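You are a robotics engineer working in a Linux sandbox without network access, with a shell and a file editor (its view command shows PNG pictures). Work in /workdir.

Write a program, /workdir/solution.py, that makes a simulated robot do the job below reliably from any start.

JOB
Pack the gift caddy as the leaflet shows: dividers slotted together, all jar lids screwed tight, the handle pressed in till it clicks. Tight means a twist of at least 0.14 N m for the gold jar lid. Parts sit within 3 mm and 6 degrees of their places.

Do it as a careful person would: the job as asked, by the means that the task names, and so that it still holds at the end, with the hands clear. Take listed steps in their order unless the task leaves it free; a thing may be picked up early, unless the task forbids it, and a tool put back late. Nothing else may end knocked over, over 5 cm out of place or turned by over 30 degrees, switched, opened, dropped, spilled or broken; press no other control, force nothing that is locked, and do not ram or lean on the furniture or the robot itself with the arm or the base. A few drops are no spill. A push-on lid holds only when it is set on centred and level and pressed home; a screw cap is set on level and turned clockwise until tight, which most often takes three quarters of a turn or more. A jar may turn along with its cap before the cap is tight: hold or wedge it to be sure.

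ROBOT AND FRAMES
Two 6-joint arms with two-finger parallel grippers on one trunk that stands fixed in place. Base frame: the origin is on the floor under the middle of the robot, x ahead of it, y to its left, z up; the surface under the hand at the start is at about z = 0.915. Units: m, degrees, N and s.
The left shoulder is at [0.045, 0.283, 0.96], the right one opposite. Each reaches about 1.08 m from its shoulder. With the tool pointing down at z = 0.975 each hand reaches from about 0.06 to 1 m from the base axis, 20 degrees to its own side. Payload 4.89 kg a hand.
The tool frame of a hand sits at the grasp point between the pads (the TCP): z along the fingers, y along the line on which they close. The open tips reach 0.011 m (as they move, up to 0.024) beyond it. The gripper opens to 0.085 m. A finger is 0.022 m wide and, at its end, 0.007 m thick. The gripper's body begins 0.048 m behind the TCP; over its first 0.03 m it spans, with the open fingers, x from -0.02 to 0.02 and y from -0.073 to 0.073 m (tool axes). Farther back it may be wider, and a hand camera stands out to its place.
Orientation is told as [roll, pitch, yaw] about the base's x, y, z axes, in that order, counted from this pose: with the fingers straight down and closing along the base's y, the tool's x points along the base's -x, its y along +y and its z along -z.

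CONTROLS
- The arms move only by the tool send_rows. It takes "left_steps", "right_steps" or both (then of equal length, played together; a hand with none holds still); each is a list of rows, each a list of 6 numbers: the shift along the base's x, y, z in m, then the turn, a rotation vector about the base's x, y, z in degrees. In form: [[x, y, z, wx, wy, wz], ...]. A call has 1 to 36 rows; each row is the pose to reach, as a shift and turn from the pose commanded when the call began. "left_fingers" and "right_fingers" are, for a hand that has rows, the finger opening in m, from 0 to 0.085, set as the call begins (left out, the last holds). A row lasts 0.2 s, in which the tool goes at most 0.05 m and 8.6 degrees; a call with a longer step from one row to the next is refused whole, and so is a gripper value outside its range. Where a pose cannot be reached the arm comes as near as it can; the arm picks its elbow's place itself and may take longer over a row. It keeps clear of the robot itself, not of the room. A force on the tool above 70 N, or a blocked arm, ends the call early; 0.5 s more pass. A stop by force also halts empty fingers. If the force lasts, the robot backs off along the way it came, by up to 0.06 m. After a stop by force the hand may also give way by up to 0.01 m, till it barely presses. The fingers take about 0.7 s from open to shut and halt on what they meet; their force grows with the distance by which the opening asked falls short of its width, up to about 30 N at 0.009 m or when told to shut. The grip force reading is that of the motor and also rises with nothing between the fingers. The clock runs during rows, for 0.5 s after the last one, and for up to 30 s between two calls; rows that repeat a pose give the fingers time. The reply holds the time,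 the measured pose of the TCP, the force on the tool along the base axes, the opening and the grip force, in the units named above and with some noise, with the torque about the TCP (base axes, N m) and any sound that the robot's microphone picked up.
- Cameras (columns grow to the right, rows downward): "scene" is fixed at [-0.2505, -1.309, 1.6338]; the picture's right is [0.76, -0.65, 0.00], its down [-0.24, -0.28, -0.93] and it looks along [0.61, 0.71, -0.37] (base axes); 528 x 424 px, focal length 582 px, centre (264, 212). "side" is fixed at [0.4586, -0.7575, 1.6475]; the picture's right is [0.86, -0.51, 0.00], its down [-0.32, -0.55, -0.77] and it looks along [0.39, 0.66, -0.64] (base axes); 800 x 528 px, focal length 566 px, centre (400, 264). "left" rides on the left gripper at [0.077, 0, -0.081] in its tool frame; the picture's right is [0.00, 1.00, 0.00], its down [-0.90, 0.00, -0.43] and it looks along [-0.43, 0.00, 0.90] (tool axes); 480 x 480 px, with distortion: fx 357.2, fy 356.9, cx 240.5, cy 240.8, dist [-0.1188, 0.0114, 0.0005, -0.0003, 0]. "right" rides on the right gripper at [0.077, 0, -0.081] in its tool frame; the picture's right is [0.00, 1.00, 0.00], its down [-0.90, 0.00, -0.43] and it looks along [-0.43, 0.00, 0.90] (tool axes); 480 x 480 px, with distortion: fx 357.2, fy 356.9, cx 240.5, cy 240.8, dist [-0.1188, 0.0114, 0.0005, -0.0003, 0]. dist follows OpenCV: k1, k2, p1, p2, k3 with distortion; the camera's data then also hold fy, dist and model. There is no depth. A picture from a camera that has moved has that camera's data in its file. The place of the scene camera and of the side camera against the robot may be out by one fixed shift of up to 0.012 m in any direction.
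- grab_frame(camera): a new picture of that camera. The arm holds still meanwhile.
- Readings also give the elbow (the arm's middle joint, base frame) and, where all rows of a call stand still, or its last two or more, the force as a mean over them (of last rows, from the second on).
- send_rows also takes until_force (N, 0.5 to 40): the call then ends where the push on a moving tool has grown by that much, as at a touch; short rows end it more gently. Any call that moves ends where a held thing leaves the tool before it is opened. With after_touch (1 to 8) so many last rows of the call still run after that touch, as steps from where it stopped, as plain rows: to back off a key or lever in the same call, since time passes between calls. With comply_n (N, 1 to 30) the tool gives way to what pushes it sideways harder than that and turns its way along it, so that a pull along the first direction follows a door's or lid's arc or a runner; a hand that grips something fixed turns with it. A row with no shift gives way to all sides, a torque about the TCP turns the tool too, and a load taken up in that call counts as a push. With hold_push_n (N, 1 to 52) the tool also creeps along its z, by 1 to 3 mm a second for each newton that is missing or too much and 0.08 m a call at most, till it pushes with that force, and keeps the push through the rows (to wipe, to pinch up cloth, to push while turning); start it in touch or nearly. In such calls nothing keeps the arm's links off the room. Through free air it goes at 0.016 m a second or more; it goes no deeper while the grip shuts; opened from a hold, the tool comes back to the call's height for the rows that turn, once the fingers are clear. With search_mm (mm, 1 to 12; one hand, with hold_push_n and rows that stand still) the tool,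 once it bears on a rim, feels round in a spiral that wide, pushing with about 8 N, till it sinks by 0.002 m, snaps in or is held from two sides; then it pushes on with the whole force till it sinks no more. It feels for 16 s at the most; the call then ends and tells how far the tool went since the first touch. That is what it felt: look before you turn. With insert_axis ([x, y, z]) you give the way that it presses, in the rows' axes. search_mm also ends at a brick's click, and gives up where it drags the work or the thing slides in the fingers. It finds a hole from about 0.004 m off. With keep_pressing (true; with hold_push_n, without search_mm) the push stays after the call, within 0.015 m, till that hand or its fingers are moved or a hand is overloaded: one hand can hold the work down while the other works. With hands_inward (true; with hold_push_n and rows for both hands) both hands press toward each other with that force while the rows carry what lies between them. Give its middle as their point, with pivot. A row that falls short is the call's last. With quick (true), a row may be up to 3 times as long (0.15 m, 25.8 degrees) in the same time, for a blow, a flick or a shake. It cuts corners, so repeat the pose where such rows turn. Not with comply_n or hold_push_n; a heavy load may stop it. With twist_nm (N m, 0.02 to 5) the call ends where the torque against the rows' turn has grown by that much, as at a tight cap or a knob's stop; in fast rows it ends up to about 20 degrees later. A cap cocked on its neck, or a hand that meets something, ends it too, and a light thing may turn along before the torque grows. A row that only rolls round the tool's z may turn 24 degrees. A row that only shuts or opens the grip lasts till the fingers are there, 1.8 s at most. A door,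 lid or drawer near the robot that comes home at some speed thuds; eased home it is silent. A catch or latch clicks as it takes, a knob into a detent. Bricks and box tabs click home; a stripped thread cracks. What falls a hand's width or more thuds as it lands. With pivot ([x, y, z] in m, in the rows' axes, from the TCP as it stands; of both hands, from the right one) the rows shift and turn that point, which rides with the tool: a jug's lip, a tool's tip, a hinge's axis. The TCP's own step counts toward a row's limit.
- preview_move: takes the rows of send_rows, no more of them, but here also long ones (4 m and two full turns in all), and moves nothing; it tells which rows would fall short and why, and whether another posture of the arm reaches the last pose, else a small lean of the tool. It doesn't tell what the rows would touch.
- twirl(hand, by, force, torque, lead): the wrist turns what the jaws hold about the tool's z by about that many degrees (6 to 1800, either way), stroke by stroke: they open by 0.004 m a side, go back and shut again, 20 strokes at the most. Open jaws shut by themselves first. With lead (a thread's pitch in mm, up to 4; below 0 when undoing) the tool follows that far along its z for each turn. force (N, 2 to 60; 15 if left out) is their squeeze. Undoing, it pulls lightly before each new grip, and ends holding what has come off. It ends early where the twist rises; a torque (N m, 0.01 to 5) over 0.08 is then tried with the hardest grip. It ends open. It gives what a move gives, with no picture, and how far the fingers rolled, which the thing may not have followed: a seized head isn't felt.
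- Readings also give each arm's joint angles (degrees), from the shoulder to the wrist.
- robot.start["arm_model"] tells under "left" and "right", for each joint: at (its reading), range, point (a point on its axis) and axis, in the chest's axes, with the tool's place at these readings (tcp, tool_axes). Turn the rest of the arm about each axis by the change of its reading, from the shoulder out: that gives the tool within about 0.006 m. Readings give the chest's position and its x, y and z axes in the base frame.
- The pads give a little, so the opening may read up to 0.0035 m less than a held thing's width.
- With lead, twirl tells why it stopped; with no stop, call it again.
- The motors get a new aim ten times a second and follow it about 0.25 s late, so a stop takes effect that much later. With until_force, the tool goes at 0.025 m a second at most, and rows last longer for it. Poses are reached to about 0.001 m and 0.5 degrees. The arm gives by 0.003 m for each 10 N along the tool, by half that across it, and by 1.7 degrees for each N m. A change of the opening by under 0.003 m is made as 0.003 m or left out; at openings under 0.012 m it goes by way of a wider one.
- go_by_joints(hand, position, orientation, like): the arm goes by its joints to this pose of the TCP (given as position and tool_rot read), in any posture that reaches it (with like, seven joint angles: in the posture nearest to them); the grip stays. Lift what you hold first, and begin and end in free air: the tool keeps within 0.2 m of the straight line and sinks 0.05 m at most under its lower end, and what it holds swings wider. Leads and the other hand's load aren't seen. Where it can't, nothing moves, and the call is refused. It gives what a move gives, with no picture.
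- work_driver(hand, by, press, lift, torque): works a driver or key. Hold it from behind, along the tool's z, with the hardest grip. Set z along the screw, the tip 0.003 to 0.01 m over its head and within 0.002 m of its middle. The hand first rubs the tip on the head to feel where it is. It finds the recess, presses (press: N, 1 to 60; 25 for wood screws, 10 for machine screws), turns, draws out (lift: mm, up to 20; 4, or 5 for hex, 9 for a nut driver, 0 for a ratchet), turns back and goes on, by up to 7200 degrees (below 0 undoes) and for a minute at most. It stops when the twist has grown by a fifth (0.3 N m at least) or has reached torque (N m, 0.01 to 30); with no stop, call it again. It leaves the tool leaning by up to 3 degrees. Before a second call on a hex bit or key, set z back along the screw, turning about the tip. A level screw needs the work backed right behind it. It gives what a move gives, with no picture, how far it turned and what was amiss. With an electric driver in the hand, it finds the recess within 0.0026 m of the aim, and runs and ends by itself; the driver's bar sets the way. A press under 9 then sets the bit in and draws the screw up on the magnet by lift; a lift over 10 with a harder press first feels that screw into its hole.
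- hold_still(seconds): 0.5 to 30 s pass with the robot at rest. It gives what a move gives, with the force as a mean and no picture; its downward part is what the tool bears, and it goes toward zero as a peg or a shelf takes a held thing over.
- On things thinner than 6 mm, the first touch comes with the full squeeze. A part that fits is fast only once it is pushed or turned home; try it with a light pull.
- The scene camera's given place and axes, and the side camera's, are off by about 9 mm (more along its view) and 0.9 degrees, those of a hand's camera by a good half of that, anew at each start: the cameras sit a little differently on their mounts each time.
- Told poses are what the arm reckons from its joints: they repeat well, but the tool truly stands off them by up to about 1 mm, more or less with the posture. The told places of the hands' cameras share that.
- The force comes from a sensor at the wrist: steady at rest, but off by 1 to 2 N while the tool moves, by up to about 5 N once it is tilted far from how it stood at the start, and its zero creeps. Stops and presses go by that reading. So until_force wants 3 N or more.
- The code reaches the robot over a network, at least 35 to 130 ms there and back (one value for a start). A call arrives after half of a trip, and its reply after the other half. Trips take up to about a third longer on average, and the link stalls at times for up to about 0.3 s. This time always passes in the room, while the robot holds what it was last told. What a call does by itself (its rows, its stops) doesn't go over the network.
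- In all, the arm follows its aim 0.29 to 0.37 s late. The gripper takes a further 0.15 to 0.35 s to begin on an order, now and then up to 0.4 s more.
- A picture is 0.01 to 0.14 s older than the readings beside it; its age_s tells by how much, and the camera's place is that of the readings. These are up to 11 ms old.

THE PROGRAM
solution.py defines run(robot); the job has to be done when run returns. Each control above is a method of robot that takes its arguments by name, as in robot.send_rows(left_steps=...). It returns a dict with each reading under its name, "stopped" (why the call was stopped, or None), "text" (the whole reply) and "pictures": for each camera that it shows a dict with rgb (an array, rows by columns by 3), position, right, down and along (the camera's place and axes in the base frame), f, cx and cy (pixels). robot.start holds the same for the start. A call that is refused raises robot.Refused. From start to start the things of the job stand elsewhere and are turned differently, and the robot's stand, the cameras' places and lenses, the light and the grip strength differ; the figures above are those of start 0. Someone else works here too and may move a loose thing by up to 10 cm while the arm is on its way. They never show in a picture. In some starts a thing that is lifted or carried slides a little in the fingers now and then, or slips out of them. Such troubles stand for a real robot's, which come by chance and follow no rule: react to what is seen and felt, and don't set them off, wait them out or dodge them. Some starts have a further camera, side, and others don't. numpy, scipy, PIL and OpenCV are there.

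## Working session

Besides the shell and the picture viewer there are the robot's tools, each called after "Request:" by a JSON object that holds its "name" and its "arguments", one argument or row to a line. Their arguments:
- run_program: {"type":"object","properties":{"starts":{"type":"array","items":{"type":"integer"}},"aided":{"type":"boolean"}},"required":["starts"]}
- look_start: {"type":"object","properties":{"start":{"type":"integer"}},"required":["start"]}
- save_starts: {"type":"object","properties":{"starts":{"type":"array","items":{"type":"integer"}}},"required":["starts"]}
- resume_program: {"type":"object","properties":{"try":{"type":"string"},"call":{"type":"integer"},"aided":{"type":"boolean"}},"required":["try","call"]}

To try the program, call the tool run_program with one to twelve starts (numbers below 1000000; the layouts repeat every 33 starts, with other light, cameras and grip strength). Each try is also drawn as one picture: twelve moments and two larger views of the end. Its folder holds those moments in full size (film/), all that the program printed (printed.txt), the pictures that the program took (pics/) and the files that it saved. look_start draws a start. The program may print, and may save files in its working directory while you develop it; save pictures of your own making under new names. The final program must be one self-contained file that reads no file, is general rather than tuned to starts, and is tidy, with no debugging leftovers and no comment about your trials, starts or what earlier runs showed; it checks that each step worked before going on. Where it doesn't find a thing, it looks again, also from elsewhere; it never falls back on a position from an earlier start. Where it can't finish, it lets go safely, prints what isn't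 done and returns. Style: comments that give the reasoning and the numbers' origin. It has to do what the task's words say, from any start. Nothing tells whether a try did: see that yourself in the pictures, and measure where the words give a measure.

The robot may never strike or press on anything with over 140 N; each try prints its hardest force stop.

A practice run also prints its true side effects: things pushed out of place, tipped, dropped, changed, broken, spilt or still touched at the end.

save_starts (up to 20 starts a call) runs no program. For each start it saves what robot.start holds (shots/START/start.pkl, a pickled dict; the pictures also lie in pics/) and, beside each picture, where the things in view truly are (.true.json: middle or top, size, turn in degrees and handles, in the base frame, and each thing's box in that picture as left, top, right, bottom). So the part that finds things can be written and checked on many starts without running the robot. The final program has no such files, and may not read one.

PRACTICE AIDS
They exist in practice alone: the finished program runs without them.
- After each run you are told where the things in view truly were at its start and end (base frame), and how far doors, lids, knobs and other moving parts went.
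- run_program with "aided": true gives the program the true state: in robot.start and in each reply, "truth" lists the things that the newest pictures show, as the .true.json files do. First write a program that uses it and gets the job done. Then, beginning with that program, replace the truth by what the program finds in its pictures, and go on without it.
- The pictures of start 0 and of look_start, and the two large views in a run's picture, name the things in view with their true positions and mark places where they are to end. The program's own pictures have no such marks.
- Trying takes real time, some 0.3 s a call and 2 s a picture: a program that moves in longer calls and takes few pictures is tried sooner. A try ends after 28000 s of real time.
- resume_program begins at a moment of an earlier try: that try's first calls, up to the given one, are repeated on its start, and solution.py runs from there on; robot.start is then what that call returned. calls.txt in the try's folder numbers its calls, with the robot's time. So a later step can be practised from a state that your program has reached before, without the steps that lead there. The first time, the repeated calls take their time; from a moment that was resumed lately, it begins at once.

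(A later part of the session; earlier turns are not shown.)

```bash
cd /workdir; cat dev/p60_parts.py dev/p70_scene.py
```

```text
# ---------------------------------------------------------------------------------------------
# The parts, their places in the caddy, and how the hand may hold them
# ---------------------------------------------------------------------------------------------

BOARD = COUNTER + 0.009     # top of the board and of the tray on which the parts are laid out


@lru_cache(None)
def hand_shape(width_mm):
    """The hand in its tool frame: pads, fingers, links, body, wrist and camera. The sizes are the
    task's, and those of the fingers' backs as the cameras show them."""
    w, tip = width_mm / 2, 1000 * tip_reach(width_mm / 1000)
    links = 61 + 12 * width_mm / 85
    return Boxes(mirrored((-11, 11, w, w + 6.5, tip - 8.5, tip), (-11, 11, w, w + 12, tip - 36, tip - 8.5),
                          (-19, 19, w, w + 24, tip - 42, tip - 36), (-19, 19, w, w + 36, -48, tip - 42),
                          (-20, 20, -links, links, -78, -48), (-45, 45, -45, 45, -240, -78))
                 + [(45, 102, -25, 25, -125, -72)], 0.05)


def grips(width, tips, yaws, leans):
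    """Tool poses in a part's frame, each with a cost: the finger tips' middle at one of `tips`
    (mm), the hand turned by a yaw and leaned about the line on which the fingers close."""
    found = []
    for tip, yaw, lean in itertools.product(tips, yaws, leans):
        R = tool(yaw) @ turn([0, lean, 0])
        found.append((Pose(vec(*tip) / 1000 - R[:, 2] * tip_reach(width), R), abs(lean) / 8))
    return found


class Part:
    """One thing of the job. `seat` is its place in the caddy's frame (x, y, z in mm, and yaw),
    `period` the turn after which it looks the same (0: round), `hand` the arm on its side."""

    def __init__(self, name, shape, colour, hand, seat, period, width, holds):
        self.name, self.shape, self.colour, self.hand = name, shape, colour, hand
        self.seat = Pose(vec(*seat[:3]) / 1000, about_z(seat[3]))
        self.period, self.width, self.holds = period, width, holds
        self.body = JAR_GLASS if shape is JAR else shape
        # The rating from which it counts as seen lies midway between what it gets and what other
        # things get: round gold spots and long dark edges are common on a kitchen counter.
        self.enough = 0.45 if shape is LID else 0.33 if shape is HANDLE else 0.22
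        self.pose = None            # in the base frame, once found
        self.sure = False           # whether nothing has happened to it since
        self.origin = None          # where it was taken from
        self.mirages = []           # places where a closer look did not show it
        self.packed = self.done = False
        self.jar = None             # for a lid, the jar that it goes on

    def solid(self):
        """Points all over it, to keep the hand clear of."""
        return self.pose(np.r_[self.body.faces, self.body.hull])

    def seats(self):
        return [self.seat @ Pose(np.zeros(3), about_z(yaw)) for yaw in range(0, 360, self.period or 10)]

    def rests(self):
        """The ways in which it can lie on the level z = 0, upright first."""
        turns = {CADDY: [], LONG: [90], SHORT: [90], LID: [], HANDLE: [90]}.get(self.shape, [90])
        poses = [Pose(np.zeros(3), turn([angle, 0, 0])) for angle in [0, *turns]]
        return [pose.moved(-pose(self.shape.middle) * [1, 1, 0] - pose(self.body.hull)[:, 2].min() * UP) for pose in poses]


def leaflet_parts():
    """The parts in the leaflet's order. Seen from the heart's side, x runs to the right; the cells
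    are 60 mm squares, and each aim lies between a cell's middle and that of its clear space."""
    every, leans = range(0, 360, 10), (0, -8, 8, -16, 16, -24, 24)
    # A short divider is held off its middle, where the fingers pass the long one and the uprights.
    long = grips(0.003, [(0, 0, 24)], (0, 180), leans)
    short = grips(0.003, [(-37, 0, 24), (37, 0, 24)], (0, 180), leans)
    tin = grips(0.047, [(0, 0, 55)], (0, 90, 180, 270), leans)
    cap = grips(0.0236, [(0, 0, 77)], every, leans)
    neck = grips(0.0395, [(0, 0, 55.5)], every, leans)
    rim = grips(0.046, [(0, 0, 3.5)], every, leans)
    # The handle lies far out, where the hand has to lean about it; it then rolls to fit the pads.
    bar = [(hold.turned([lean, 0, 0], vec(0, 0, 0.007)).moved(abs(lean) * 0.00015 * UP), abs(lean) / 4)
           for hold, _ in grips(0.012, [(0, 0, 3)], (0, 180), (0,)) for lean in range(-25, 26, 5)]
    xs = (-90.4, -30, 30, 90.4)
    parts = [
        Part("long divider", LONG, "card", "left", (0, 0, 8, 0), 180, 0.003, long),
        *[Part(f"short divider {k + 1}", SHORT, "card", "left", (x, 0, 8, 90), 180, 0.003, short)
          for k, x in enumerate((-60, 0, 60))],
        Part("cocoa tin", TIN, "cocoa", "left", (xs[2], 30.4, 8, 0), 90, 0.047, tin),
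        Part("tea tin", TIN, "tea", "left", (xs[1], 30.4, 8, 0), 90, 0.047, tin),
        Part("maple syrup", BOTTLE, "maple", "right", (xs[0], 30.4, 8, 0), 0, 0.0236, cap),
        Part("honey", BOTTLE, "honey", "right", (xs[3], 30.4, 8, 0), 0, 0.0236, cap),
        *[Part(f"{jam} jar", JAR, jam, "right", (x, -30.4, 8, 0), 0, 0.0395, neck)
          for jam, x in zip(("strawberry", "apricot", "blueberry", "mint"), xs)],
        *[Part(f"lid {k + 1}", LID, "gold", "right", (x, -30.4, 64.5, 0), 0, 0.046, rim) for k, x in enumerate(xs)],
        Part("handle", HANDLE, "walnut", "right", (0, 0, 116.7, 0), 180, 0.012, bar),
    ]
    for jar, lid in zip(parts[8:12], parts[12:16]):
        lid.jar = jar
    return parts


def caddy_part():
    """The caddy is held by a long wall, between two ribs."""
    walls = grips(0.0066, [(x, y, 24) for x in (-30, 30) for y in (-63.5, 63.5)], (0, 180), (0, -10, 10))
    return Part("caddy", CADDY, "pine", "left", (0, 0, 0, 0), 360, 0.0066, walls)


def heart_share(pose, views):
    """How red the spot is where the caddy's heart would be; None if no view faces that wall."""
    spot = pose(vec(*[(x, -0.0668, z) for x in np.linspace(-0.076, -0.064, 4) for z in (0.021, 0.026, 0.031)]))
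    shares = [view.likeness("heart", view.project(spot)).mean() for view in views
              if unit(spot.mean(0) - view.p) @ pose.R[:, 1] > 0.2 and view.sees(spot).all()]
    return max(shares, default=None)


# ---------------------------------------------------------------------------------------------
# Knowing where things are
# ---------------------------------------------------------------------------------------------

AREA = (0.44, -0.78), (1.06, 0.86)      # the part of the counter within the arms' reach
CLEAR = 0.60        # rating that no fit with edges mistaken for each other reaches
OVER_ALL = COUNTER + 0.175              # TCP level at which the finger tips clear the caddy's uprights


def look_pose(target, yaw, dip, distance):
    """Tool pose whose camera looks at the target along a bearing, `dip` degrees below level."""
    R = tool(yaw, (64.5 - dip) * heading(yaw - 90))
    return Pose(target - R @ (distance * CAMERA_ALONG + CAMERA_AT), R)


class Scene:
    """The two arms, the parts, and all the looking that keeps the parts' poses up to date."""

    def __init__(self, robot):
        self.link = Link(robot)
        self.arms = {name: Arm(self.link, name) for name in ("left", "right")}
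        self.caddy, self.parts = caddy_part(), leaflet_parts()
        self.overviews = 0

    def other(self, arm):
        return self.arms["right" if arm.name == "left" else "left"]

    def known(self, but=None):
        return [part for part in [self.caddy, *self.parts] if part.pose is not None and part is not but]

    def covers(self, part, at):
        """What may hide some of the part: (shape, pose) of its neighbours."""
        return [(o.shape, o.pose) for o in self.known(part)
                if np.linalg.norm(o.pose.p - at.p) < (0.3 if CADDY in (o.shape, part.shape) else 0.16)]

    def hand_cover(self, arm):
        return hand_shape(round(1000 * arm.width)), arm.pose

    def set_caddy(self, pose):
        for part in self.parts:
            if part.packed:
                part.pose = pose @ self.caddy.pose.inverse @ part.pose
        self.caddy.pose = pose

    def rise(self, arm, level=OVER_ALL):
        if arm.p[2] < level - 0.002:
            arm.go(arm.within_reach(arm.pose.moved((level - arm.p[2]) * UP)))

    def stand_aside(self, arm):
        goal = Pose([0.5, arm.side * 0.42, 1.2], tool(0))
        if arm.pose.gap(goal)[0] > 0.01:
            self.rise(arm)
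            arm.go(goal, fingers=OPEN)

    def watch(self, arm, spot):
        """Sets an idle arm's camera where it sees a spot of the caddy from the side, with its
        fingers 0.17 m short of it: out of the way of the working hand and its camera."""
        goal = look_pose(vec(spot[0], spot[1], COUNTER + 0.075), -arm.side * 52, 32, 0.36)
        if arm.pose.gap(goal)[0] > 0.005:
            self.rise(arm)
            arm.go(goal, fingers=OPEN)

    def calibrate(self, arm):
        """Finds the camera's place on its mount from five views of the bare counter. Turning the
        hand shows the sideways errors; the two leaned views show those of height and tilt."""
        for x, y in ((0.58, 0.25), (0.56, 0.12), (0.55, 0.33)):
            views = []
            for z, R in ((1.10, tool(90)), (1.15, tool(45, (0, 15, 0))), (1.10, tool(0)),
                         (1.08, tool(-45, (10, 10, 0))), (1.10, tool(-90))):
                arm.go(Pose([x, arm.side * y, z], R), fingers=OPEN)
                views.append(arm.picture())
            mount, misfit, matches = solve_mount(views)
            if misfit < 0.0003 and matches > 100:       # sound matches agree to about 0.1 mm
                arm.mount, arm.gain = mount, counter_gain(views)
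                return
        raise Trouble(f"the {arm.name} camera could not be calibrated")

    def overview(self):
        """Views of the whole counter, near and far, and each time from other angles."""
        swing, steeper = [(0, 0), (15, 8), (-15, 4)][self.overviews % 3]
        self.overviews += 1
        views = []
        for arm in self.arms.values():
            self.rise(arm)
            self.stand_aside(self.other(arm))
            for x, y, yaw, dip in ((0.66, 0.02, -10, 66), (0.84, 0.08, -15, 58), (0.88, 0.27, 0, 62),
                                   (0.88, 0.42, 20, 58), (0.80, 0.55, 15, 62), (0.64, 0.36, 0, 66)):
                pose = look_pose(vec(x, arm.side * y, COUNTER), arm.side * (yaw + swing), dip + steeper, 0.46)
                arm.go(arm.within_reach(pose), fingers=OPEN)
                views.append(arm.picture())
        return views

    def rate(self, part, pose, views, spread, reaches=(6, 4, 2, 2), more=(), axes=np.eye(3)):
        """Fits the part near a pose. The rating is high only if both edges and colour agree."""
        views = [v for v in views if np.linalg.norm(v.p - pose.p) < SIGHT]
        covers = self.covers(part, pose) + list(more)
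        pose, support = fit(part.shape, pose, views, spread, covers, reaches, axes)
        share = colour_share(part.shape, part.colour, pose, views, covers) if views else 0.0
        return pose, support ** 2 * np.sqrt(min(share / 0.4, 1))

    def rate_widely(self, part, pose, views, spread, more=(), axes=np.eye(3), tries=24):
        """The same from many first guesses, scattered as widely as `spread` says, for a part that
        may be farther off than one fit reaches. It ends at the first clear match."""
        scatter = np.random.default_rng(0).normal(size=(tries, 6)) * spread
        best = pose, 0.0
        for x in [np.zeros(6), *scatter]:
            guess = pose.turned(axes @ x[3:], pose(part.shape.middle)).moved(axes @ x[:3])
            best = max(best, self.rate(part, guess, views, 0.6 * vec(*spread), (8, 5, 3, 2), more, axes), key=lambda f: f[1])
            if best[1] > CLEAR:
                break
        return self.rate(part, best[0], views, 0.6 * vec(*spread), (3, 2, 2), more, axes)

    def taken(self, part, pose):
        """Whether the part would cut into another known one there, as a look-alike does."""
        inner = pose(0.3 * part.shape.middle + 0.7 * part.shape.faces[::5])
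        others = [o for o in self.known(part) if not (part is self.caddy and o.packed)]
        return (any(np.linalg.norm(pose.p - p) < 0.01 for p in part.mirages)
                or any(np.mean(o.shape.distance(o.pose.local(inner)) < 0.002) > 0.15 for o in others
                       if np.linalg.norm(o.pose.p - pose.p) < 0.3))

    def search(self, part, maps):
        """The best-rated place for the part in the maps that no other known part takes up."""
        # Between the counter and the board, a fit reaches either level.
        level, slack, tilt = (COUNTER, 0.001, 0.2) if part is self.caddy else ((COUNTER + BOARD) / 2, 0.004, 0.5)
        best = None, 0.0
        for rest in part.rests():
            step = np.degrees(0.005 / np.linalg.norm(rest(part.shape.faces)[:, :2], axis=1).max())
            period = 360 if rest.tilt > 1 else min(part.period, 180)
            yaws = np.arange(0, period, step) if period else [0]        # the ends miss by 2.5 mm at most
            guesses = maps.likely(part.shape, part.colour, rest.moved(level * UP), yaws)
            for guess in itertools.islice((g for g in guesses if not self.taken(part, g)), 14):
                found = self.rate(part, guess, maps.views, (0.004, 0.004, slack, tilt, tilt, 3))
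                if found[1] > best[1] and not self.taken(part, found[0]):
                    best = found
            if part.shape is LID and 0.1 < best[1] < CLEAR:     # it may lean on the tray's edge
                best = self.rate_widely(part, best[0], maps.views, (0.003, 0.003, 0.003, 12, 12, 1))
            if best[1] > 1.3 * part.enough:
                break
        note(part, *best)
        return best[0] if best[1] > part.enough else None

    def locate(self, part, maps):
        """Searches the maps for the part and takes note of it; tells whether it was there."""
        pose = self.search(part, maps)
        if pose is not None and part is self.caddy:
            pose = self.heart_first(pose, maps.views)
        if pose is not None and part is self.caddy and part.pose is not None:
            self.set_caddy(pose)
        elif pose is not None:
            part.pose = pose
        part.sure = pose is not None
        return part.sure

    def heart_first(self, pose, views):
        """The caddy's shape is the same both ways round; the heart tells which is its front.
        Once that is settled, it is taken to have turned the shorter way."""
        flipped = pose @ Pose(np.zeros(3), about_z(180))
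        if self.caddy.done:
            return min(pose, flipped, key=lambda p: p.gap(self.caddy.pose)[1])
        here, there = heart_share(pose, views), heart_share(flipped, views)
        turned = (there or 0) > max(here or 0, 0.4) or (there is None and here is not None and here < 0.1)
        return flipped if turned else pose

    def survey(self):
        """Finds all that is not packed yet. Plain, large things come first, so that their edges
        are not taken for those of a divider or the handle."""
        maps = Maps(self.overview(), *AREA)
        loose = sorted((p for p in self.parts if not p.packed), key=lambda p: p.shape in (LONG, SHORT, HANDLE))
        for part in loose:
            part.pose = None
        for part in [self.caddy, *loose]:
            self.locate(part, maps)

    def find(self, part):
        """Looks for a part that is not where it was thought to be: first round its last place,
        from three sides, then over the whole counter."""
        if part.pose is not None:
            last = part.pose(part.shape.middle) * [1, 1, 0] + COUNTER * UP
            arm = self.arms["left" if last[1] > 0.05 else "right"]
            self.rise(arm)
            self.stand_aside(self.other(arm))
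            views = []
            for swing in (-35, 0, 35):
                arm.go(arm.within_reach(look_pose(last, bearing(last - arm.shoulder) + swing, 60, 0.40)), fingers=OPEN)
                views.append(arm.picture())
            if self.locate(part, Maps(views, last[:2] - 0.16, last[:2] + 0.16)):      # moves go up to 0.1 m
                return
            part.mirages.append(part.pose.p)
        self.survey()
        if not part.sure:
            raise Trouble(f"the {part.name} is not to be found")

    def two_views(self, arm):
        """The working hand's view and the watching one's. The caddy's pose is renewed from the
        first, so that the working arm's own errors drop out; the arms disagree by about 1 mm,
        which is why the second counts only where the first is blind, along its rays."""
        own, side = arm.picture(), self.other(arm).picture()
        spread = (0.002, 0.002, 0.0008, 0.1, 0.1, 0.5)
        pose, rating = self.rate(self.caddy, self.caddy.pose, [side], spread, more=[self.hand_cover(arm)])
        note(self.caddy, pose, rating, "side")
        if rating < 0.3:        # shifted lengthwise, it would still have half its edges in line
            if not self.locate(self.caddy, Maps([own, side], pose.p[:2] - 0.13, pose.p[:2] + 0.13)):
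                raise Trouble("the caddy is not where it was")
            pose = self.caddy.pose
        pose, rating = self.rate(self.caddy, pose, [own], spread)
        note(self.caddy, pose, rating, "own")
        self.set_caddy(pose)
        side.weight = 0.15
        return [own, side]


def note(part, pose, rating, tag=""):
    pass
```

```bash
cd /workdir; cat dev/p80_job.py
```

```text
# ---------------------------------------------------------------------------------------------
# Taking, carrying and setting down
# ---------------------------------------------------------------------------------------------

LOW = BOARD + 0.025     # a load this high passes the board's clips and the tray's edge


class Hands(Scene):
    def obstacles(self, *but):
        return np.concatenate([np.zeros((0, 3))] + [o.solid() for o in self.known() if o not in but])

    def room(self, pose, width, points):
        """Distance between the hand at a pose and the nearest of the points."""
        near = pose.local(points[np.linalg.norm(points - pose([0, 0, -0.05]), axis=1) < 0.135])
        return hand_shape(round(1000 * width)).distance(near).min() if len(near) else 1.0

    def crowding(self, pose, width, points):
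        """A cost that starts where less than 6 mm are left round the hand."""
        return (max(0.006 - self.room(pose, width, points), 0) / 0.002) ** 2

    def plan(self, part, goals, arms):
        """Chooses the arm, the hold and one of the part's equivalent goals: within reach and with
        room for the fingers both where it is taken and where it is let go."""
        points, takes, ends = self.obstacles(part, part.jar), [], {}
        for arm, (hold, cost) in itertools.product(arms, part.holds):
            at = part.pose @ hold
            if arm.reaches(at) and arm.reaches(at.moved(0.025 * UP)):
                takes.append((cost + (arm.posture(at)[1] / 100) ** 2 + 3 * (arm.name != part.hand), arm, hold))
        best = np.inf, None, None, None
        for cost, arm, hold in sorted(takes, key=lambda take: take[0]):
            if cost < best[0]:
                cost += self.crowding(part.pose @ hold, part.width + 0.016, points)
            for goal in goals if cost < best[0] else ():
                at = goal @ hold
                key = arm.name, *np.round(at.p, 3), *np.round(at.R.ravel(), 2)     # round parts repeat them
                if key not in ends:
                    reached = arm.reaches(at) and arm.reaches(at.moved(0.1 * UP))
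                    ends[key] = ((arm.posture(at)[1] / 130) ** 2 + self.crowding(at, part.width + 0.006, points)
                                 if reached else np.inf)
                best = min(best, (cost + ends[key], arm, hold, goal), key=lambda b: b[0])
        if best[0] > 25:
            raise Trouble(f"there is no room to take the {part.name}")
        say("plan", part.name, round(best[0], 2), best[1].name, np.round(np.r_[yaw_and_lean((part.pose @ best[2]).R)]), np.round(np.r_[yaw_and_lean((best[3] @ best[2]).R)]))
        return best[1:]

    def travel(self, arm, goal, fingers=None):
        """Takes the empty hand up, across and down."""
        if np.linalg.norm((goal.p - arm.p)[:2]) > 0.01:
            self.rise(arm)
            arm.go(arm.within_reach(goal.moved(max(OVER_ALL - goal.p[2], 0) * UP)), fingers=fingers)
        if arm.aim.gap(goal)[0] > 0.001 or arm.aim.gap(goal)[1] > 1:
            arm.go(goal, fingers=fingers)

    def carry(self, arm, place):
        """Takes the load straight to a place, only as high as the things on the way call for,
        so that a slip would be a short fall."""
        part, goal = arm.load, place @ arm.held.inverse
        points = self.obstacles(part)

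        def raised(pose, z):
            return arm.within_reach(Pose([*pose.p[:2], z], pose.R))

        def clear(pose):
            at = pose @ arm.held
            near = at.local(points[np.linalg.norm(points - at(part.body.middle), axis=1) < part.body.radius + 0.02])
            return (at(part.body.hull)[:, 2].min() > LOW and min([1.0, *part.body.distance(near)]) > 0.012
                    and self.room(pose, part.width, points) > 0.008)

        # It turns only after a third of the way, clear of what stands behind the parts.
        corners, z = [arm.aim], arm.aim.p[2]
        third, end = arm.aim.moved((goal.p - arm.aim.p) * [1, 1, 0] / 3), Pose([*goal.p[:2], z], goal.R)
        for pose in [arm.aim, *arm.line(arm.aim, third, step=0.025), *arm.line(third, end, step=0.025)]:
            last = z
            while not clear(raised(pose, z)) and z < OVER_ALL + 0.08:
                z += 0.005
            if z > last:
                corners.append(raised(corners[-1], z))
            corners.append(raised(pose, z))
        say("carry", len(corners), z - goal.p[2])
        corners.append(goal)
        poses = []
        for a, b in zip(corners, corners[1:]):
            upright = np.linalg.norm((a.p - b.p)[:2]) < 1e-4 and abs(a.p[2] - b.p[2]) > 1e-4
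            poses += arm.line(a, b, step=0.012) if upright or a.gap(b)[1] > 8 or a.gap(b)[0] > 0.04 else [b]
        arm.arrive(goal, arm.follow(poses))

    def grip(self, arm, part, hold):
        """Comes down on the part along the fingers and shuts them."""
        at = part.pose @ hold
        arm.fingers(part.width + 0.016)
        if arm.feel(at.moved(-0.025 * at.R[:, 2]), 0.02, 5) is None and arm.feel(at, 0.004) is None:
            width = arm.fingers(max(part.width - 0.012, 0))     # 9 mm short gives the full squeeze
            say("grip", part.name, width, "t", self.link.reply["t"])
            if max(part.width - 0.0045, 0.0012) < width < part.width + 0.003:
                arm.load, arm.held, part.origin = part, hold.inverse, part.pose
                if part.shape is HANDLE:        # it has rolled to fit the pads
                    arm.held = Pose(arm.held.p, tool(yaw_and_lean(hold.R)[0]).T)
                return
            arm.fingers(part.width + 0.016)
        raise Trouble(f"the {part.name} could not be gripped")

    def take(self, part, goals):
        """Grips the part after a fresh look at it. Gives the arm and the goal chosen."""
        arm, hold, goal = self.plan(part, goals, self.arms.values())
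        self.watch(self.other(arm), goal.p)
        at = part.pose @ hold
        self.travel(arm, arm.within_reach(at.moved(max(0.1, OVER_ALL - 0.025 - at.p[2]) * UP)), OPEN)
        views = [arm.picture()]
        tilt = 0.3 if part.pose.tilt < 3 else 2.0
        pose, rating = self.rate(part, part.pose, views, (0.003, 0.003, 0.0007, tilt, tilt, 2), (9, 5, 3, 2))
        note(part, pose, rating, "hover")
        if rating < 0.8 * part.enough:
            raise Trouble(f"the {part.name} is not where it was")
        part.pose = pose
        self.grip(arm, part, hold)
        part.mirages = []
        return arm, goal

    def release(self, arm):
        """Opens the fingers by 3 mm a side, which fits between the packed parts, and backs off."""
        arm.let_go(max(arm.load.width + 0.007, 0.014))
        arm.go(arm.pose.moved(-0.025 * arm.R[:, 2]), step=0.01)

    def set_down(self, arm, place):
        """Sets the load down on the counter or the board and lets go of it there."""
        self.carry(arm, place.moved((LOW + 0.005 - COUNTER) * UP))
        goal = place @ arm.held.inverse
        if arm.feel(goal.moved(0.006 * UP), 0.005) is None:
            arm.feel(goal.moved(-0.012 * UP), 0.0015)
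        self.release(arm)
        self.rise(arm)

    def see_load(self, arm, views):
        """Measures how the load sits in the hand. The pads leave it free only to slide between
        them and to swing about the line on which they close; it is taken to have done so only
        where that explains the pictures clearly better."""
        part, more = arm.load, [self.hand_cover(arm)]
        pose, rating = self.rate(part, part.pose, views, (0.001, 0.0004, 0.001, 0.3, 0.3, 0.3), (4, 3, 2, 2), more, arm.R)
        note(part, pose, rating, "held")
        slid, better = self.rate_widely(part, part.pose, views, (0.005, 0.0006, 0.005, 0.5, 8, 0.5), more, arm.R)
        if better > 1.2 * rating + 0.04:
            pose, rating = slid, better
            note(part, pose, rating, "SLID")
        if rating < 0.1:
            raise Trouble(f"the {part.name} does not sit right in the hand")
        part.pose, arm.held = pose, arm.pose.inverse @ pose


# ---------------------------------------------------------------------------------------------
# The job
# ---------------------------------------------------------------------------------------------

WORK_SPOT = vec(0.585, 0.03, COUNTER)   # where both arms reach all of the caddy with the hand upright


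class Job(Hands):
    def fetch_caddy(self):
        """Brings the caddy to where both arms reach it, its heart toward the robot."""
        caddy, goal = self.caddy, Pose(WORK_SPOT, about_z(-90))
        arm, _ = self.take(caddy, [goal])
        hold = arm.held.inverse
        arm.go(arm.pose.moved(0.02 * UP), step=0.01)
        # It is turned only once it is well clear of the leaflet and the parts.
        arm.go(Pose(WORK_SPOT + 0.02 * UP, caddy.pose.R) @ hold, step=0.02)
        arm.go(goal.moved(0.02 * UP) @ hold)
        arm.feel(goal.moved(-0.002 * UP) @ hold, 0.002, 6)
        self.release(arm)
        self.rise(arm)
        view = self.other(arm).picture()
        pose, rating = self.rate(caddy, goal, [view], (0.005, 0.005, 0.001, 0.1, 0.1, 3), (10, 6, 3, 2), [self.hand_cover(arm)])
        note(caddy, pose, rating, "placed")
        caddy.pose = pose
        if rating < caddy.enough or (heart_share(pose, [view]) or 0) < 0.4:
            raise Trouble("the caddy is not at the work spot with its heart in front")

    def bring(self, part, seats, wait):
        """Takes the part to where it waits over one of the seats, and corrects for how it and the
        caddy are seen there. Gives the arm and the pose of the tool with the part seated."""
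        arm, goal = self.take(part, [self.caddy.pose @ seat for seat in seats])
        part.packed = False
        seat = self.caddy.pose.inverse @ goal
        for _ in range(3):
            place = self.caddy.pose @ seat @ wait
            if part.pose.gap(place)[0] > 0.02:
                self.carry(arm, place)
            else:
                arm.go(place @ arm.held.inverse)
            self.see_load(arm, self.two_views(arm))
            miss, twist = part.pose.gap(self.caddy.pose @ seat @ wait)
            if miss < 0.004 and twist < 3:
                break
        arm.go(self.caddy.pose @ seat @ wait @ arm.held.inverse)
        return arm, self.caddy.pose @ seat @ arm.held.inverse

    def lower(self, arm, home, step, slack):
        """Feels the load down to its seat. Where it stops on an edge more than `slack` short of
        that, it is tried again one and two steps to each side."""
        x, y, _ = (home @ arm.held).R.T
        for shift in [0 * x] + [k * step * way for k in (1, 2) for way in (x, -x, y, -y)]:
            aim = home.moved(shift)
            if shift.any():
                arm.go(arm.aim.moved(0.003 * UP))
            arm.go(Pose([*aim.p[:2], arm.aim.p[2]], aim.R))
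            if arm.p[2] < aim.p[2] + 0.01 or arm.feel(aim.moved(0.007 * UP), 0.003) is None:
                arm.feel(aim.moved(-0.006 * UP), 0.001)
            say("down", (arm.p - home.p) * 1000, arm.force)
            if arm.p[2] - home.p[2] < slack:
                return
        raise Trouble(f"the {arm.load.name} does not go down to its place")

    def put(self, part):
        """Sets a divider, a tin, a bottle or a jar into the caddy, whose rim is 42 mm over the floor."""
        # The long divider has only 1 mm to spare between the uprights, so it comes in askew.
        wait = Pose(0.056 * UP, about_z(35 if part.shape is LONG else 0))
        arm, home = self.bring(part, part.seats(), wait)
        if part.shape is LONG:
            centre = self.caddy.pose.p
            arm.go(home.moved(0.05 * UP).turned([0, 0, 13], centre))
            say("slew", arm.path(home.moved(0.047 * UP), sweep_step=1.5, until_force=5))
        self.lower(arm, home, 0.001, 0.0035)
        self.release(arm)

    def set_lid(self, lid):
        """Sets the lid on its jar, as that truly stands. On the jar's rim it would stay 5 mm higher."""
        shift = (self.caddy.pose.local(lid.jar.pose.p) - lid.jar.seat.p) * [1, 1, 0]
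        arm, home = self.bring(lid, [seat.moved(shift) for seat in lid.seats()], Pose(0.025 * UP))
        self.lower(arm, home, 0.0015, 0.004)
        arm.press(10)
        say("first", (arm.p - home.p) * 1000, arm.force, arm.torque)
        self.release(arm)

    def tighten(self, arm, lid):
        """Screws the lid down with the finger tips on its top. The push holds the jar fast on the
        caddy's floor, and no finger has to pass between the jar and its neighbours."""
        width, points = 0.028, self.obstacles(lid, lid.jar)
        top = lid.pose([0, 0, LID.height]) + tip_reach(width) * UP
        free = [yaw for yaw in range(-120, 121, 10) if arm.reaches(Pose(top, tool(yaw)))
                and self.room(Pose(top, tool(yaw)), width, points) > 0.004]
        span, first = max(((next(n for n in range(0, 110, 10) if yaw - n - 10 not in free or n == 100), yaw)
                           for yaw in free), default=(0, 0))
        if span < 20:
            raise Trouble(f"there is no room to turn {lid.name}")
        self.travel(arm, Pose(top + 0.03 * UP, tool(first)), width)
        turned = 0
        while turned < 600:
            arm.go(Pose(top + 0.008 * UP, tool(first)), fingers=width)
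            if arm.feel(Pose(top - 0.004 * UP, tool(first)), 0.001) is None:
                raise Trouble(f"{lid.name} is not on its jar")
            # The jar's foot holds about 0.009 N m for each newton of push; 0.2 N m is asked for,
            # to be well over the task's 0.14. The thread starts under a light push.
            stopped = arm.press(14 if turned < 140 else 32, span, twist_nm=0.2)
            stroke = first - yaw_and_lean(arm.R)[0]
            say("stroke", (arm.p - top) * 1000, stroke, arm.force, arm.width)
            arm.go(arm.pose.moved(0.008 * UP), step=0.004)
            if stopped and stroke < 10 and turned >= 140:       # a fresh stroke gets nowhere
                return
            turned += max(stroke, 20)
        raise Trouble(f"{lid.name} does not get tight")

    def set_handle(self, handle):
        """The handle's end plates pass outside the uprights with about 1 mm to spare, so one end
        is dipped first and drawn against its upright."""
        arm, home = self.bring(handle, handle.seats(), Pose(0.03 * UP))
        centre = self.caddy.pose(handle.seat.p)
        along = self.caddy.pose.R[:, 0] * np.sign(self.caddy.pose.R[1, 0]) * -arm.side
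        hooked = home.turned(2.0 * np.cross(UP, along), centre).moved(0.003 * along)
        arm.go(hooked.moved(0.028 * UP))
        say("hook", arm.feel(hooked.moved(0.0165 * UP), 0.002), arm.force, arm.torque)
        self.two_views(arm)
        say("pull", arm.feel(hooked.moved(0.0165 * UP - 0.008 * along), 0.0005, 3), arm.force, arm.torque)
        shift = (arm.p - hooked.p) @ along + 0.003
        say("shift", shift * 1000)
        self.two_views(arm)
        arm.feel(home.moved(shift * along + 0.012 * UP), 0.001)
        say("level", (arm.p - home.p) * 1000, arm.force, arm.torque)
        arm.feel(home.moved(shift * along - 0.003 * UP), 0.001)
        say("touch", (arm.p - home.p) * 1000, arm.force, arm.torque)
        self.two_views(arm)
        arm.press(12)
        say("pressed", (arm.p - home.p) * 1000, arm.force)
        self.release(arm)

    def press_handle(self, arm, handle):
        top = Pose(self.caddy.pose(handle.seat.p + 0.014 * UP) + tip_reach(0) * UP, tool(yaw_and_lean(arm.R)[0]))
        self.travel(arm, top.moved(0.03 * UP), 0)
        arm.feel(top.moved(-0.004 * UP), 0.001)
        say("top", (arm.p - top.p) * 1000, arm.force)
        for force in (15, 25, 35, 50):
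            arm.press(force)
            say("pressed", force, (arm.p - top.p) * 1000, arm.force)
        arm.go(top.moved(0.01 * UP), step=0.004)

    def inspect(self, arm, part):
        """Looks at the part from nearly straight above, and measures how far it is from its seat:
        sideways and up (m), and turned (degrees)."""
        # The camera stands 77 mm beside the fingers, so these go 45 mm the other way.
        R = tool(yaw_and_lean(arm.R)[0])
        self.travel(arm, Pose([*(part.pose.p - 0.045 * R[:, 0])[:2], max(OVER_ALL, part.pose.p[2] + 0.12)], R), OPEN)
        part.packed = True
        views, more = self.two_views(arm), [self.hand_cover(arm)]
        pose, rating = self.rate(part, part.pose, views, (0.002, 0.002, 0.001, 0.5, 0.5, 1), more=more)
        other, better = self.rate_widely(part, part.pose, views, (0.003, 0.003, 0.003, 5, 5, 3), more, tries=12)
        note(part, pose, rating, "packed")
        if better > 1.2 * rating + 0.04:
            pose, rating = other, better
            note(part, pose, rating, "ASKEW")
        part.pose, pose = pose, self.caddy.pose.inverse @ pose
        miss, twist = pose.p - part.seat.p, min(pose.gap(seat)[1] for seat in part.seats()) if part.period else pose.tilt
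        say("seat error", miss * 1000, twist)
        if rating < 0.12:
            part.packed = False
            raise Trouble(f"the {part.name} is not at its place")
        return np.linalg.norm(miss[:2]), miss[2], twist

    def settle(self, arm, part):
        """Checks the part at its place, and slides it there if it is more than half of the task's
        3 mm and 6 degrees off."""
        for _ in range(4):
            miss, height, twist = self.inspect(arm, part)
            if height > 0.003 or part.pose.tilt > 5:
                part.packed = False
                raise Trouble(f"the {part.name} is not down at its place")
            if (miss < 0.0015 and twist < 3) or part.shape in (LONG, SHORT, HANDLE):
                return
            seats = [self.caddy.pose @ seat for seat in part.seats()]
            goal = min(seats, key=lambda seat: seat.gap(part.pose)[1])
            goal = Pose([*goal.p[:2], part.pose.p[2]], goal.R if part.period else part.pose.R)
            _, hold, _ = self.plan(part, [goal], [arm])
            self.travel(arm, (part.pose @ hold).moved(0.04 * UP))
            self.grip(arm, part, hold)
            arm.go(goal @ hold, step=0.001)
            self.release(arm)
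            if part.jar:
                part.jar.pose = Pose([*goal.p[:2], part.jar.pose.p[2]], part.jar.pose.R)
        raise Trouble(f"the {part.name} does not stay at its place")

    def work_on(self, part):
        if not self.caddy.sure:
            self.find(self.caddy)
        if not (part.sure or part.packed):
            self.find(part)
        if part is self.caddy:
            return self.fetch_caddy()
        if not part.packed:
            {LID: self.set_lid, HANDLE: self.set_handle}.get(part.shape, self.put)(part)
        arm = min(self.arms.values(), key=lambda arm: np.linalg.norm(arm.p - part.pose.p))
        if part.shape is LID:
            _, height, tilt = self.inspect(arm, part)
            if height > 0.004 or tilt > 5 or np.linalg.norm((part.pose.p - part.jar.pose.p)[:2]) > 0.004:
                part.packed = False
                raise Trouble(f"{part.name} does not sit on its jar")
            self.tighten(arm, part)
        if part.shape is HANDLE:
            self.inspect(arm, part)
            self.press_handle(arm, part)
        return self.settle(arm, part)

    def free_hands(self):
        """Puts back what a hand still holds, and takes both hands up."""
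        for arm in self.arms.values():
            with contextlib.suppress(Trouble):
                if arm.load:
                    self.set_down(arm, arm.load.origin)
            with contextlib.suppress(Trouble):
                if arm.load:
                    arm.feel(arm.pose.moved(-0.2 * UP), 0.004)
                    self.release(arm)
            with contextlib.suppress(Trouble):
                if arm.p[2] < OVER_ALL - 0.002:
                    arm.fingers(arm.width + 0.007)
                    self.rise(arm)

    def attempt(self, part):
        """Works on a part till it is done; after a mishap it looks for it anew and starts over."""
        for _ in range(5):
            try:
                self.work_on(part)
                part.done = True
                return
            except Trouble as trouble:
                say("TROUBLE", trouble, part.pose.p if part.pose else None, "t", self.link.reply["t"])
                self.free_hands()
                part.sure = False
        say("GIVEUP", part.name)

    def begin(self):
        for arm in self.arms.values():
            self.calibrate(arm)
        self.survey()

    def end(self):
        for arm in self.arms.values():
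            self.stand_aside(arm)
        print("not done:", [p.name for p in self.parts if not p.done])

    def steps(self):
        return [self.begin, *[lambda part=part: self.attempt(part) for part in [self.caddy, *self.parts]], self.end]


def say(*words):
    pass


def run(robot):
    for step in Job(robot).steps():
        step()
```

```bash
cd /workdir; cat dev/z_dev.py build.sh dev/offline.py tmp/common.py tmp/ed.py lg.sh
```

```text
# ---- development wrapper ----
import pickle, os, time, traceback, copyreg
np.set_printoptions(precision=4, suppress=True, linewidth=170)
class _Robot:
    def __init__(s, r): s.r=r; s.start=r.start; s.Refused=r.Refused; s.n=0; s.truth={}; s.take(r.start)
    def take(s, rep):
        if 'truth' in rep: s.truth=rep['truth']
    def __getattr__(s, name):
        def f(**k):
            s.n+=1; rep=getattr(s.r,name)(**k); s.take(rep)
            _C.write(f"#{s.n} {name} { {a:(len(b) if 'steps' in a else b) for a,b in k.items()} }\n{rep.get('text','')[:1500]}\n"); _C.flush()
            if rep.get('stopped'): say('  STOP', rep['stopped'][:200])
            for l in rep.get('text','').splitlines():
                if any(w in l.lower() for w in ('sound','click','thud','crack')): say('  SOUND', l[:200])
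            return rep
        return f
_L=open('log.txt','w'); _C=open('replies.txt','w'); _R=None
def say(*w):
    _L.write(f"#{_R.n} "+' '.join(f'{x:.4f}' if isinstance(x,float) else str(x) for x in w)+'\n'); _L.flush()
_KEY={'lid':'lid','cocoa':'cocoa','tea':'tea t','long':'long','short':'short'}
def note(part,pose,rating,tag=''):
    if pose is None: return say(tag,part.name,'none')
    k=part.name.split()[0]; c=pose(part.shape.middle); err=''
    ts=[t for t in _R.truth if _KEY.get(k,k) in t['name']]
    if ts:
        t=min(ts,key=lambda t:np.linalg.norm(c[:2]-t['centre'][:2]))
        err=f"err {np.round((c-t['centre'])*1000,1)} {wrap(pose.yaw-t['yaw'],part.period or 360):.1f} tilt {t['tilt']}"
    say(tag,part.name,f'r={rating:.2f}',np.round(pose.p,4),f'{pose.yaw:.1f} t{pose.tilt:.1f}',err)
def lidnote(c):
    say('   ',*[f"{t['name'][:9]} {np.round((t['centre']-c)*1000)} y{t['yaw']} t{t['tilt']}" for t in _R.truth if ('jar' in t['name']) and np.linalg.norm(c[:2]-t['centre'][:2])<.02])
def _picture(self):
    shot=self.link.robot.grab_frame(camera=self.name)["pictures"][self.name]
    pickle.dump(dict(shot=shot,p=self.p,R=self.R,width=self.width,arm=self.name,mount=self.mount,gain=self.gain,truth=_R.truth),open(f'v{_R.n:04d}.pkl','wb'))
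    return View(shot,self)
Arm.picture=_picture
def _state(job):
    return dict(arms={n:(a.mount,a.gain) for n,a in job.arms.items()},model=job.link.robot.start['arm_model'],chest=job.link.robot.start['chest position'],
                parts=[{k:((v.p,v.R) if isinstance(v,Pose) else v) for k,v in vars(p).items() if k in('pose','packed','done','label','sure')} for p in [job.caddy,*job.parts]],reply={k:v for k,v in job.link.reply.items() if k!='pictures'})
def run(robot):
    global _R
    _R=R=_Robot(robot); first=0
    if RESUME:
        S=pickle.load(open(RESUME,'rb')); R.start={**S['reply'],**R.start,'arm_model':S['model'],'chest position':S['chest']}; R.n=S['n']; first=S['step']
    job=Job(R)
    if RESUME:
        for n,(m,g) in S['arms'].items(): job.arms[n].mount,job.arms[n].gain=m,g
        for p,d in zip([job.caddy,*job.parts],S['parts']):
            p.sure=d['pose'] is not None
            for k,v in d.items(): setattr(p,k,Pose(*v) if k=='pose' and v is not None else v)
    try:
        for i,step in enumerate(job.steps()):
            if i<first: continue
            if i>=LAST: break
            pickle.dump({**_state(job),'n':R.n,'step':i},open(f's{i}.pkl','wb')); say('==== step',i,'t',job.link.reply.get('t'),'cpu',round(time.process_time()))
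            step()
    except Exception:
        say(traceback.format_exc()); print(traceback.format_exc()[-600:])
#!/bin/bash
# build.sh [final | LAST [RESUME]]
cd /workdir
if [ "$1" = final ]; then cat dev/p[0-9]*.py > solution.py; else
(cat dev/p[0-9]*.py; echo "LAST=${1:-99}; RESUME='$2'"; cat dev/z_dev.py; [ -n "$3" ] && cat $3) > solution.py; fi
python -c "import ast;ast.parse(open('solution.py').read())"
import pickle,glob,os,sys,time,types
src=''.join(open(f).read() for f in sorted(glob.glob('/workdir/dev/p[0-9]*.py')))
exec(compile(src,'parts','exec'))
np.set_printoptions(precision=4,suppress=True,linewidth=170)
def load(run): return pickle.load(open(run+'/data.pkl','rb'))
def mkview(d,mount=None,gain=np.ones(3)):
    arm=types.SimpleNamespace(p=d['p'],R=d['R'],width=d['width'],gain=gain,mount=np.zeros(6) if mount is None else mount)
    return View(d['shot'],arm)
def mounts(run):
    f=run+'/mounts.pkl'
    if not os.path.exists(f):
        S=load(run)['shots']
        pickle.dump({h:solve_mount([mkview(S[f'{h[0]}cal{i}']) for i in range(5)])[0] for h in('left','right')},open(f,'wb'))
    return pickle.load(open(f,'rb'))
def views(run):
    D=load(run); M=mounts(run)
    G={h:counter_gain([mkview(D['shots'][f'{h[0]}cal{i}'],M[h]) for i in range(5)]) for h in M}
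    return {k:mkview(d,M[d['arm']],G[d['arm']]) for k,d in D['shots'].items()},D['truth']
def bgr(v,sc=1): return cv2.resize(np.ascontiguousarray(v.rgb[...,::-1].astype(np.uint8)),None,fx=sc,fy=sc,interpolation=cv2.INTER_CUBIC)
def dots(im,px,col,sc=1,r=1):
    for u,w in np.reshape(px,(-1,2)):
        if abs(u)<5000 and abs(w)<5000: cv2.circle(im,(int((u+.5)*sc*16-8),int((w+.5)*sc*16-8)),int(r*16),col,-1,cv2.LINE_AA,4)
def grid_im(ims,cols):
    ims=list(ims); H=max(i.shape[0] for i in ims); W=max(i.shape[1] for i in ims)
    ims=[cv2.copyMakeBorder(i,0,H-i.shape[0],0,W-i.shape[1],cv2.BORDER_CONSTANT) for i in ims]
    while len(ims)%cols: ims.append(ims[0]*0)
    return np.vstack([np.hstack(ims[i:i+cols]) for i in range(0,len(ims),cols)])
def ortho(v,o,ex,ey,xr,yr,s=5,step=10):
    """rectify onto plane o+a*ex+b*ey, ranges in mm, b upward"""
    a=np.arange(xr[0],xr[1],1/s); b=np.arange(yr[1],yr[0],-1/s); A,B=np.meshgrid(a,b)
    P=o+A[...,None]/1000*np.array(ex)+B[...,None]/1000*np.array(ey)
    px=v.project(P).astype(np.float32)
    im=cv2.remap(v.rgb.astype(np.float32),px,None,cv2.INTER_CUBIC)[...,::-1].clip(0,255).astype(np.uint8).copy()
    for x in range(int(np.ceil(xr[0]/step))*step,int(xr[1]),step):
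        for y in range(int(np.ceil(yr[0]/step))*step,int(yr[1]),step):
            cv2.circle(im,(int(round((x-xr[0])*s)),int(round((yr[1]-y)*s))),1,(255,255,0),-1)
        cv2.putText(im,str(x),(int((x-xr[0])*s)-8,im.shape[0]-3),0,.35,(255,255,255),1)
    for y in range(int(np.ceil(yr[0]/step))*step,int(yr[1]),step): cv2.putText(im,str(y),(0,int((yr[1]-y)*s)+3),0,.35,(255,255,255),1)
    return im
def vload(run,n):
    d=pickle.load(open(f'{run}/v{n:04d}.pkl','rb')); v=mkview(d,d['mount'],d['gain']); v.truth=d['truth']; v.arm=d['arm']; return v
def rot(im): return np.ascontiguousarray(im[::-1,::-1])
def overlay(v,items,sc=1.5):
    im=bgr(v,sc)
    for sh,P in items: dots(im,v.project(P(shown_edges(sh,P,v)[0])),(0,255,255),sc,.8)
    return rot(im)
def crop(v,items,c,R,size=360):
    u,w=v.project(c); k=size/2/R
    M=np.float32([[-k,0,size/2+k*u],[0,-k,size/2+k*w]])
    im=cv2.warpAffine(v.rgb[...,::-1].astype(np.uint8).copy(),M,(size,size),flags=cv2.INTER_CUBIC)
    for sh,P in items: dots(im,v.project(P(shown_edges(sh,P,v)[0]))@M[:,:2].T+M[:,2],(255,255,0),1,1)
    return im
KEY={'lid':'lid','cocoa':'cocoa','tea':'tea t','long':'long','short':'short'}
def truth_of(part,truth):
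    k=part.name.split()[0]; return [t for t in truth if KEY.get(k,k) in t['name']]
def true_pose(part,t):
    R=about_z(t['yaw']); mid=np.array([0,0,.033]) if part.shape is JAR else np.array([0,0,.068]) if part.shape is CADDY else part.shape.middle
    return Pose(np.array(t['centre'])-R@mid,R)
def scene():
    s=Scene.__new__(Scene); s.caddy,s.parts=caddy_part(),leaflet_parts(); return s
def survey_views(run,ns=(12,14,16,18,20,22,34,36,38,40,42,44)):
    vs=[vload(run,n) for n in ns]; T={}
    import json
    s=int(run.split('start')[-1])
    for v in vs:
        for t in v.truth: T[t['name'],tuple(np.round(t['centre'],2))]=t
    return vs,list(T.values())
import sys; sys.path.insert(0,'/workdir/dev')
from offline import *
import re
def events(run,tags):
    """yield (scene, part, view number, line) for log lines with the tags"""
    R='/workdir/runs/'+run; step=0
    for l in open(R+'/log.txt').read().splitlines():
        m=re.match(r'#(\d+) ==== step (\d+)',l)
        if m: step=int(m[2])
        m=re.match(r'#(\d+) (\w+) ([a-z 0-9]+?) r=([\d.]+) \[(.*?)\] (\S+) t(\S+)',l)
        if not m or m[2] not in tags: continue
        St=pickle.load(open(f'{R}/s{step}.pkl','rb')); S=scene()
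        for p,d in zip([S.caddy,*S.parts],St['parts']):
            p.pose=Pose(*d['pose']) if d['pose'] is not None else None; p.packed=d['packed']
        part=[p for p in [S.caddy,*S.parts] if p.name==m[3]][0]
        yield S,part,int(m[1]),Pose([float(x) for x in m[5].split()],about_z(float(m[6]))),float(m[4]),R
def nearest_truth(part,v,p):
    ts=[true_pose(part,t) for t in truth_of(part,v.truth)]
    T=min(ts,key=lambda T:np.linalg.norm(T.p-p),default=None)
    return T if T is not None and np.linalg.norm(T.p-p)<.012 else None
def sub(f,*pairs):
    f='/workdir/dev/'+f; s=open(f).read()
    for a,b in zip(pairs[::2],pairs[1::2]):
        assert a in s,(f,a[:60]); s=s.replace(a,b)
    open(f,'w').write(s)
def between(f,a,b,new):
    f='/workdir/dev/'+f; s=open(f).read(); i=s.index(a); j=s.index(b,i+1) if b else len(s)
    open(f,'w').write(s[:i]+new+s[j:])
#!/bin/bash
cat /workdir/runs/$1*/log.txt | grep -v -e 'side caddy' -e 'own caddy' -e 'force on the tool changed' -e ' miss ' | cut -c1-${2:-150}
```

View /workdir/start0/pics/000_side.png

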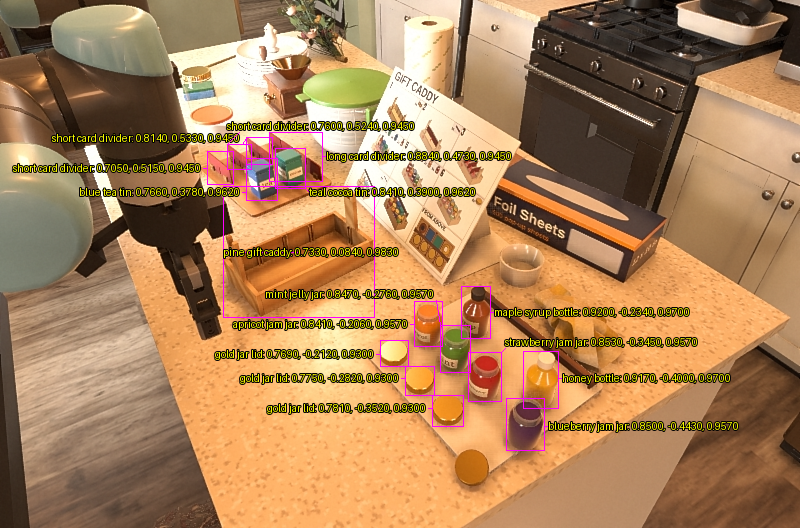

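```bash
cd /workdir; ls runs | tail -30; ls runs/018_start4 | grep -v '^v' | head -40; ./lg.sh 018_start4 | tail -60; df -h /workdir | tail -1; nproc; free -m
```

```text
006_start15
006_start17
006_start18
006_start19
006_start29
006_start31
006_start5
007_start5
008_start0
009_start0
010_start0
011_start0
012_start0
013_start0
014_start0
015_start0
016_start0
017_start1
017_start2
017_start3
017_start4
017_start5
017_start6
018_start1
018_start2
018_start4
018_start5
019_start2
019_start5
019_start7
calls.txt
film
film.png
log.txt
pics
printed.txt
replies.txt
s0.pkl
s1.pkl
s10.pkl
s11.pkl
s12.pkl
s13.pkl
s14.pkl
s15.pkl
s16.pkl
s17.pkl
s18.pkl
s19.pkl
s2.pkl
s3.pkl
s4.pkl
s5.pkl
s6.pkl
s7.pkl
s8.pkl
s9.pkl
solution.py
#1728 packed lid 4 r=0.55 [ 0.5568 -0.0614  0.9785] -39.4 t4.5 err [ 0.6  0.  -1.2] 3.6 tilt 0
#1728 ASKEW lid 4 r=0.72 [ 0.5551 -0.0608  0.9781] -38.4 t1.5 err [-1.   0.3 -1.6] 4.6 tilt 0
#1728 seat error [-0.63   -1.1384 -2.3977] 1.5392
#1728 ==== step 18 t 3298.4000 cpu 76
#1728 plan handle 4.6300 right [ 86.  -1. -15.   0.] [ 90.   0. -15.   0.]
#1732 hover handle r=0.56 [ 0.9829 -0.2246  0.923 ] 86.4 t0.3 
#1736 grip handle 0.0121 t 3318.3000
#1736 carry 31 0.0002
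#1740 held handle r=0.12 [0.5876 0.0291 1.0629] 89.9 t0.2 
#1740 SLID handle r=0.52 [0.5867 0.0297 1.0683] 89.4 t0.8 
#1743 held handle r=0.50 [0.5866 0.0298 1.0622] 90.0 t0.2 
#1746 hook 0.0020 [-0.3 -0.5 -0.8] [ 0.08 -0.07 -0.03]
#1749 pull 0.0065 [-1.5  0.1  0.1] [ 0.12 -0.01  0.12]
#1749 shift 1.1076
#1752 level [-0.7699  1.9529 17.8299] [-1.1  0.  -0.1] [-0.22 -0.04  0.21]
#1753 touch [-0.7699  1.8529 18.1299] [-0.2 -0.4 -0.8] [0.04 0.01 0.02]
#1756 pressed [-1.0699  2.3529 11.7299] [-0.9 -0.2 10.4]
#1762 packed handle r=0.06 [0.5858 0.0311 1.0445] 90.2 t1.2 
#1762 ASKEW handle r=0.64 [0.5865 0.0314 1.0449] 91.3 t4.2 
#1762 seat error [-1.7956 -0.577  12.2009] 4.2406
#1764 top [ 0.1613  0.2245 12.5495] [ 0.4 -0.1  0.6]
#1765 pressed 15 [-0.2387  0.2245 12.3495] [-1.1 -0.6 15.5]
#1766 pressed 25 [-0.4387  0.2245 12.3495] [-1.9 -0.8 25.2]
#1767 pressed 35 [-0.3387  0.3245 12.2495] [-4.  -2.6 35.4]
#1768 pressed 50 [-0.7387  0.3245 12.0495] [-6.8 -1.4 50.7]
#1772 TROUBLE the right arm did not get to [0.59 0.03 1.09]: None [0.5865 0.0314 1.0449] t 3373.1000
#1778 packed handle r=0.65 [0.5872 0.0316 1.0448] 91.5 t4.3 
#1778 seat error [-2.3514  0.1306 12.333 ] 4.3539
#1780 top [-0.3741  0.1379 13.0515] [ 0.  -0.4  1.2]
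#1781 pressed 15 [-0.3741  0.1379 12.8515] [-1.3 -0.9 14.2]
#1782 pressed 25 [-0.4741  0.2379 12.6515] [-1.9 -1.1 25.8]
#1783 pressed 35 [-0.5741  0.3379 12.5515] [-2.9 -0.6 35.1]
#1784 pressed 50 [-0.9741  0.1379 12.4515] [-4.3  0.7 49.3]
#1788 TROUBLE the right arm did not get to [0.59 0.03 1.09]: None [0.5872 0.0316 1.0448] t 3401.3000
#1794 packed handle r=0.65 [0.5873 0.0321 1.045 ] 91.6 t4.3 
#1794 seat error [-2.3868  0.119  12.2885] 4.4360
#1796 top [-0.257   0.542  12.7271] [ 0.5 -1.   0.7]
#1797 pressed 15 [-0.357   0.542  12.5271] [-1.1 -1.5 15.5]
#1798 pressed 25 [-0.457   0.542  12.4271] [-1.7 -1.4 25.3]
#1799 pressed 35 [-0.457   0.642  12.3271] [-2.2 -1.2 34.8]
#1800 pressed 50 [-0.557   0.642  12.2271] [-3.9  0.3 50.6]
#1804 TROUBLE the right arm did not get to [0.59 0.03 1.09]: None [0.5873 0.0321 1.045 ] t 3428.9000
#1809 packed handle r=0.64 [0.5879 0.032  1.045 ] 91.8 t4.4 
#1809 seat error [-2.5726  0.5659 12.3797] 4.5749
#1811 top [ 0.3163  0.1296 12.8156] [ 0.2 -0.4  0. ]
#1812 pressed 15 [ 0.0163  0.1296 12.6156] [-1.4 -0.2 15.1]
#1813 pressed 25 [-0.0837  0.2296 12.4156] [-2.2 -0.4 26.7]
#1814 pressed 35 [-0.0837  0.2296 12.3156] [-2.6 -0.3 36.1]
#1815 pressed 50 [-0.1837  0.3296 12.2156] [-3.7 -0.7 49.8]
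#1819 TROUBLE the right arm did not get to [0.59 0.03 1.09]: None [0.5879 0.032  1.045 ] t 3455.0000
#1825 packed handle r=0.65 [0.588  0.0321 1.0451] 91.8 t4.4 
#1825 seat error [-2.6123  0.757  12.3954] 4.6095
#1827 top [-0.5946  0.0305 12.6675] [0.2 0.3 0.6]
#1828 pressed 15 [-0.5946  0.0305 12.4675] [-0.1 -0.4 14.1]
#1829 pressed 25 [-0.6946  0.1305 12.2675] [-1.4 -0.7 25.9]
#1830 pressed 35 [-0.7946  0.1305 12.1675] [-2.2 -0.9 35.1]
#1831 pressed 50 [-0.5946  0.3305 11.8675] [-4.3  0.6 50.8]
#1835 TROUBLE the right arm did not get to [0.59 0.03 1.09]: None [0.588  0.0321 1.0451] t 3483.1000
#1837 GIVEUP handle
#1837 ==== step 19 t 3485.8000 cpu 79
/dev/vda        252G  4.5G   77G   6% /
2
               total        used        free      shared  buff/cache   available
Mem:            3984         356        3348          13         514        3628
Swap:              0           0           0
```

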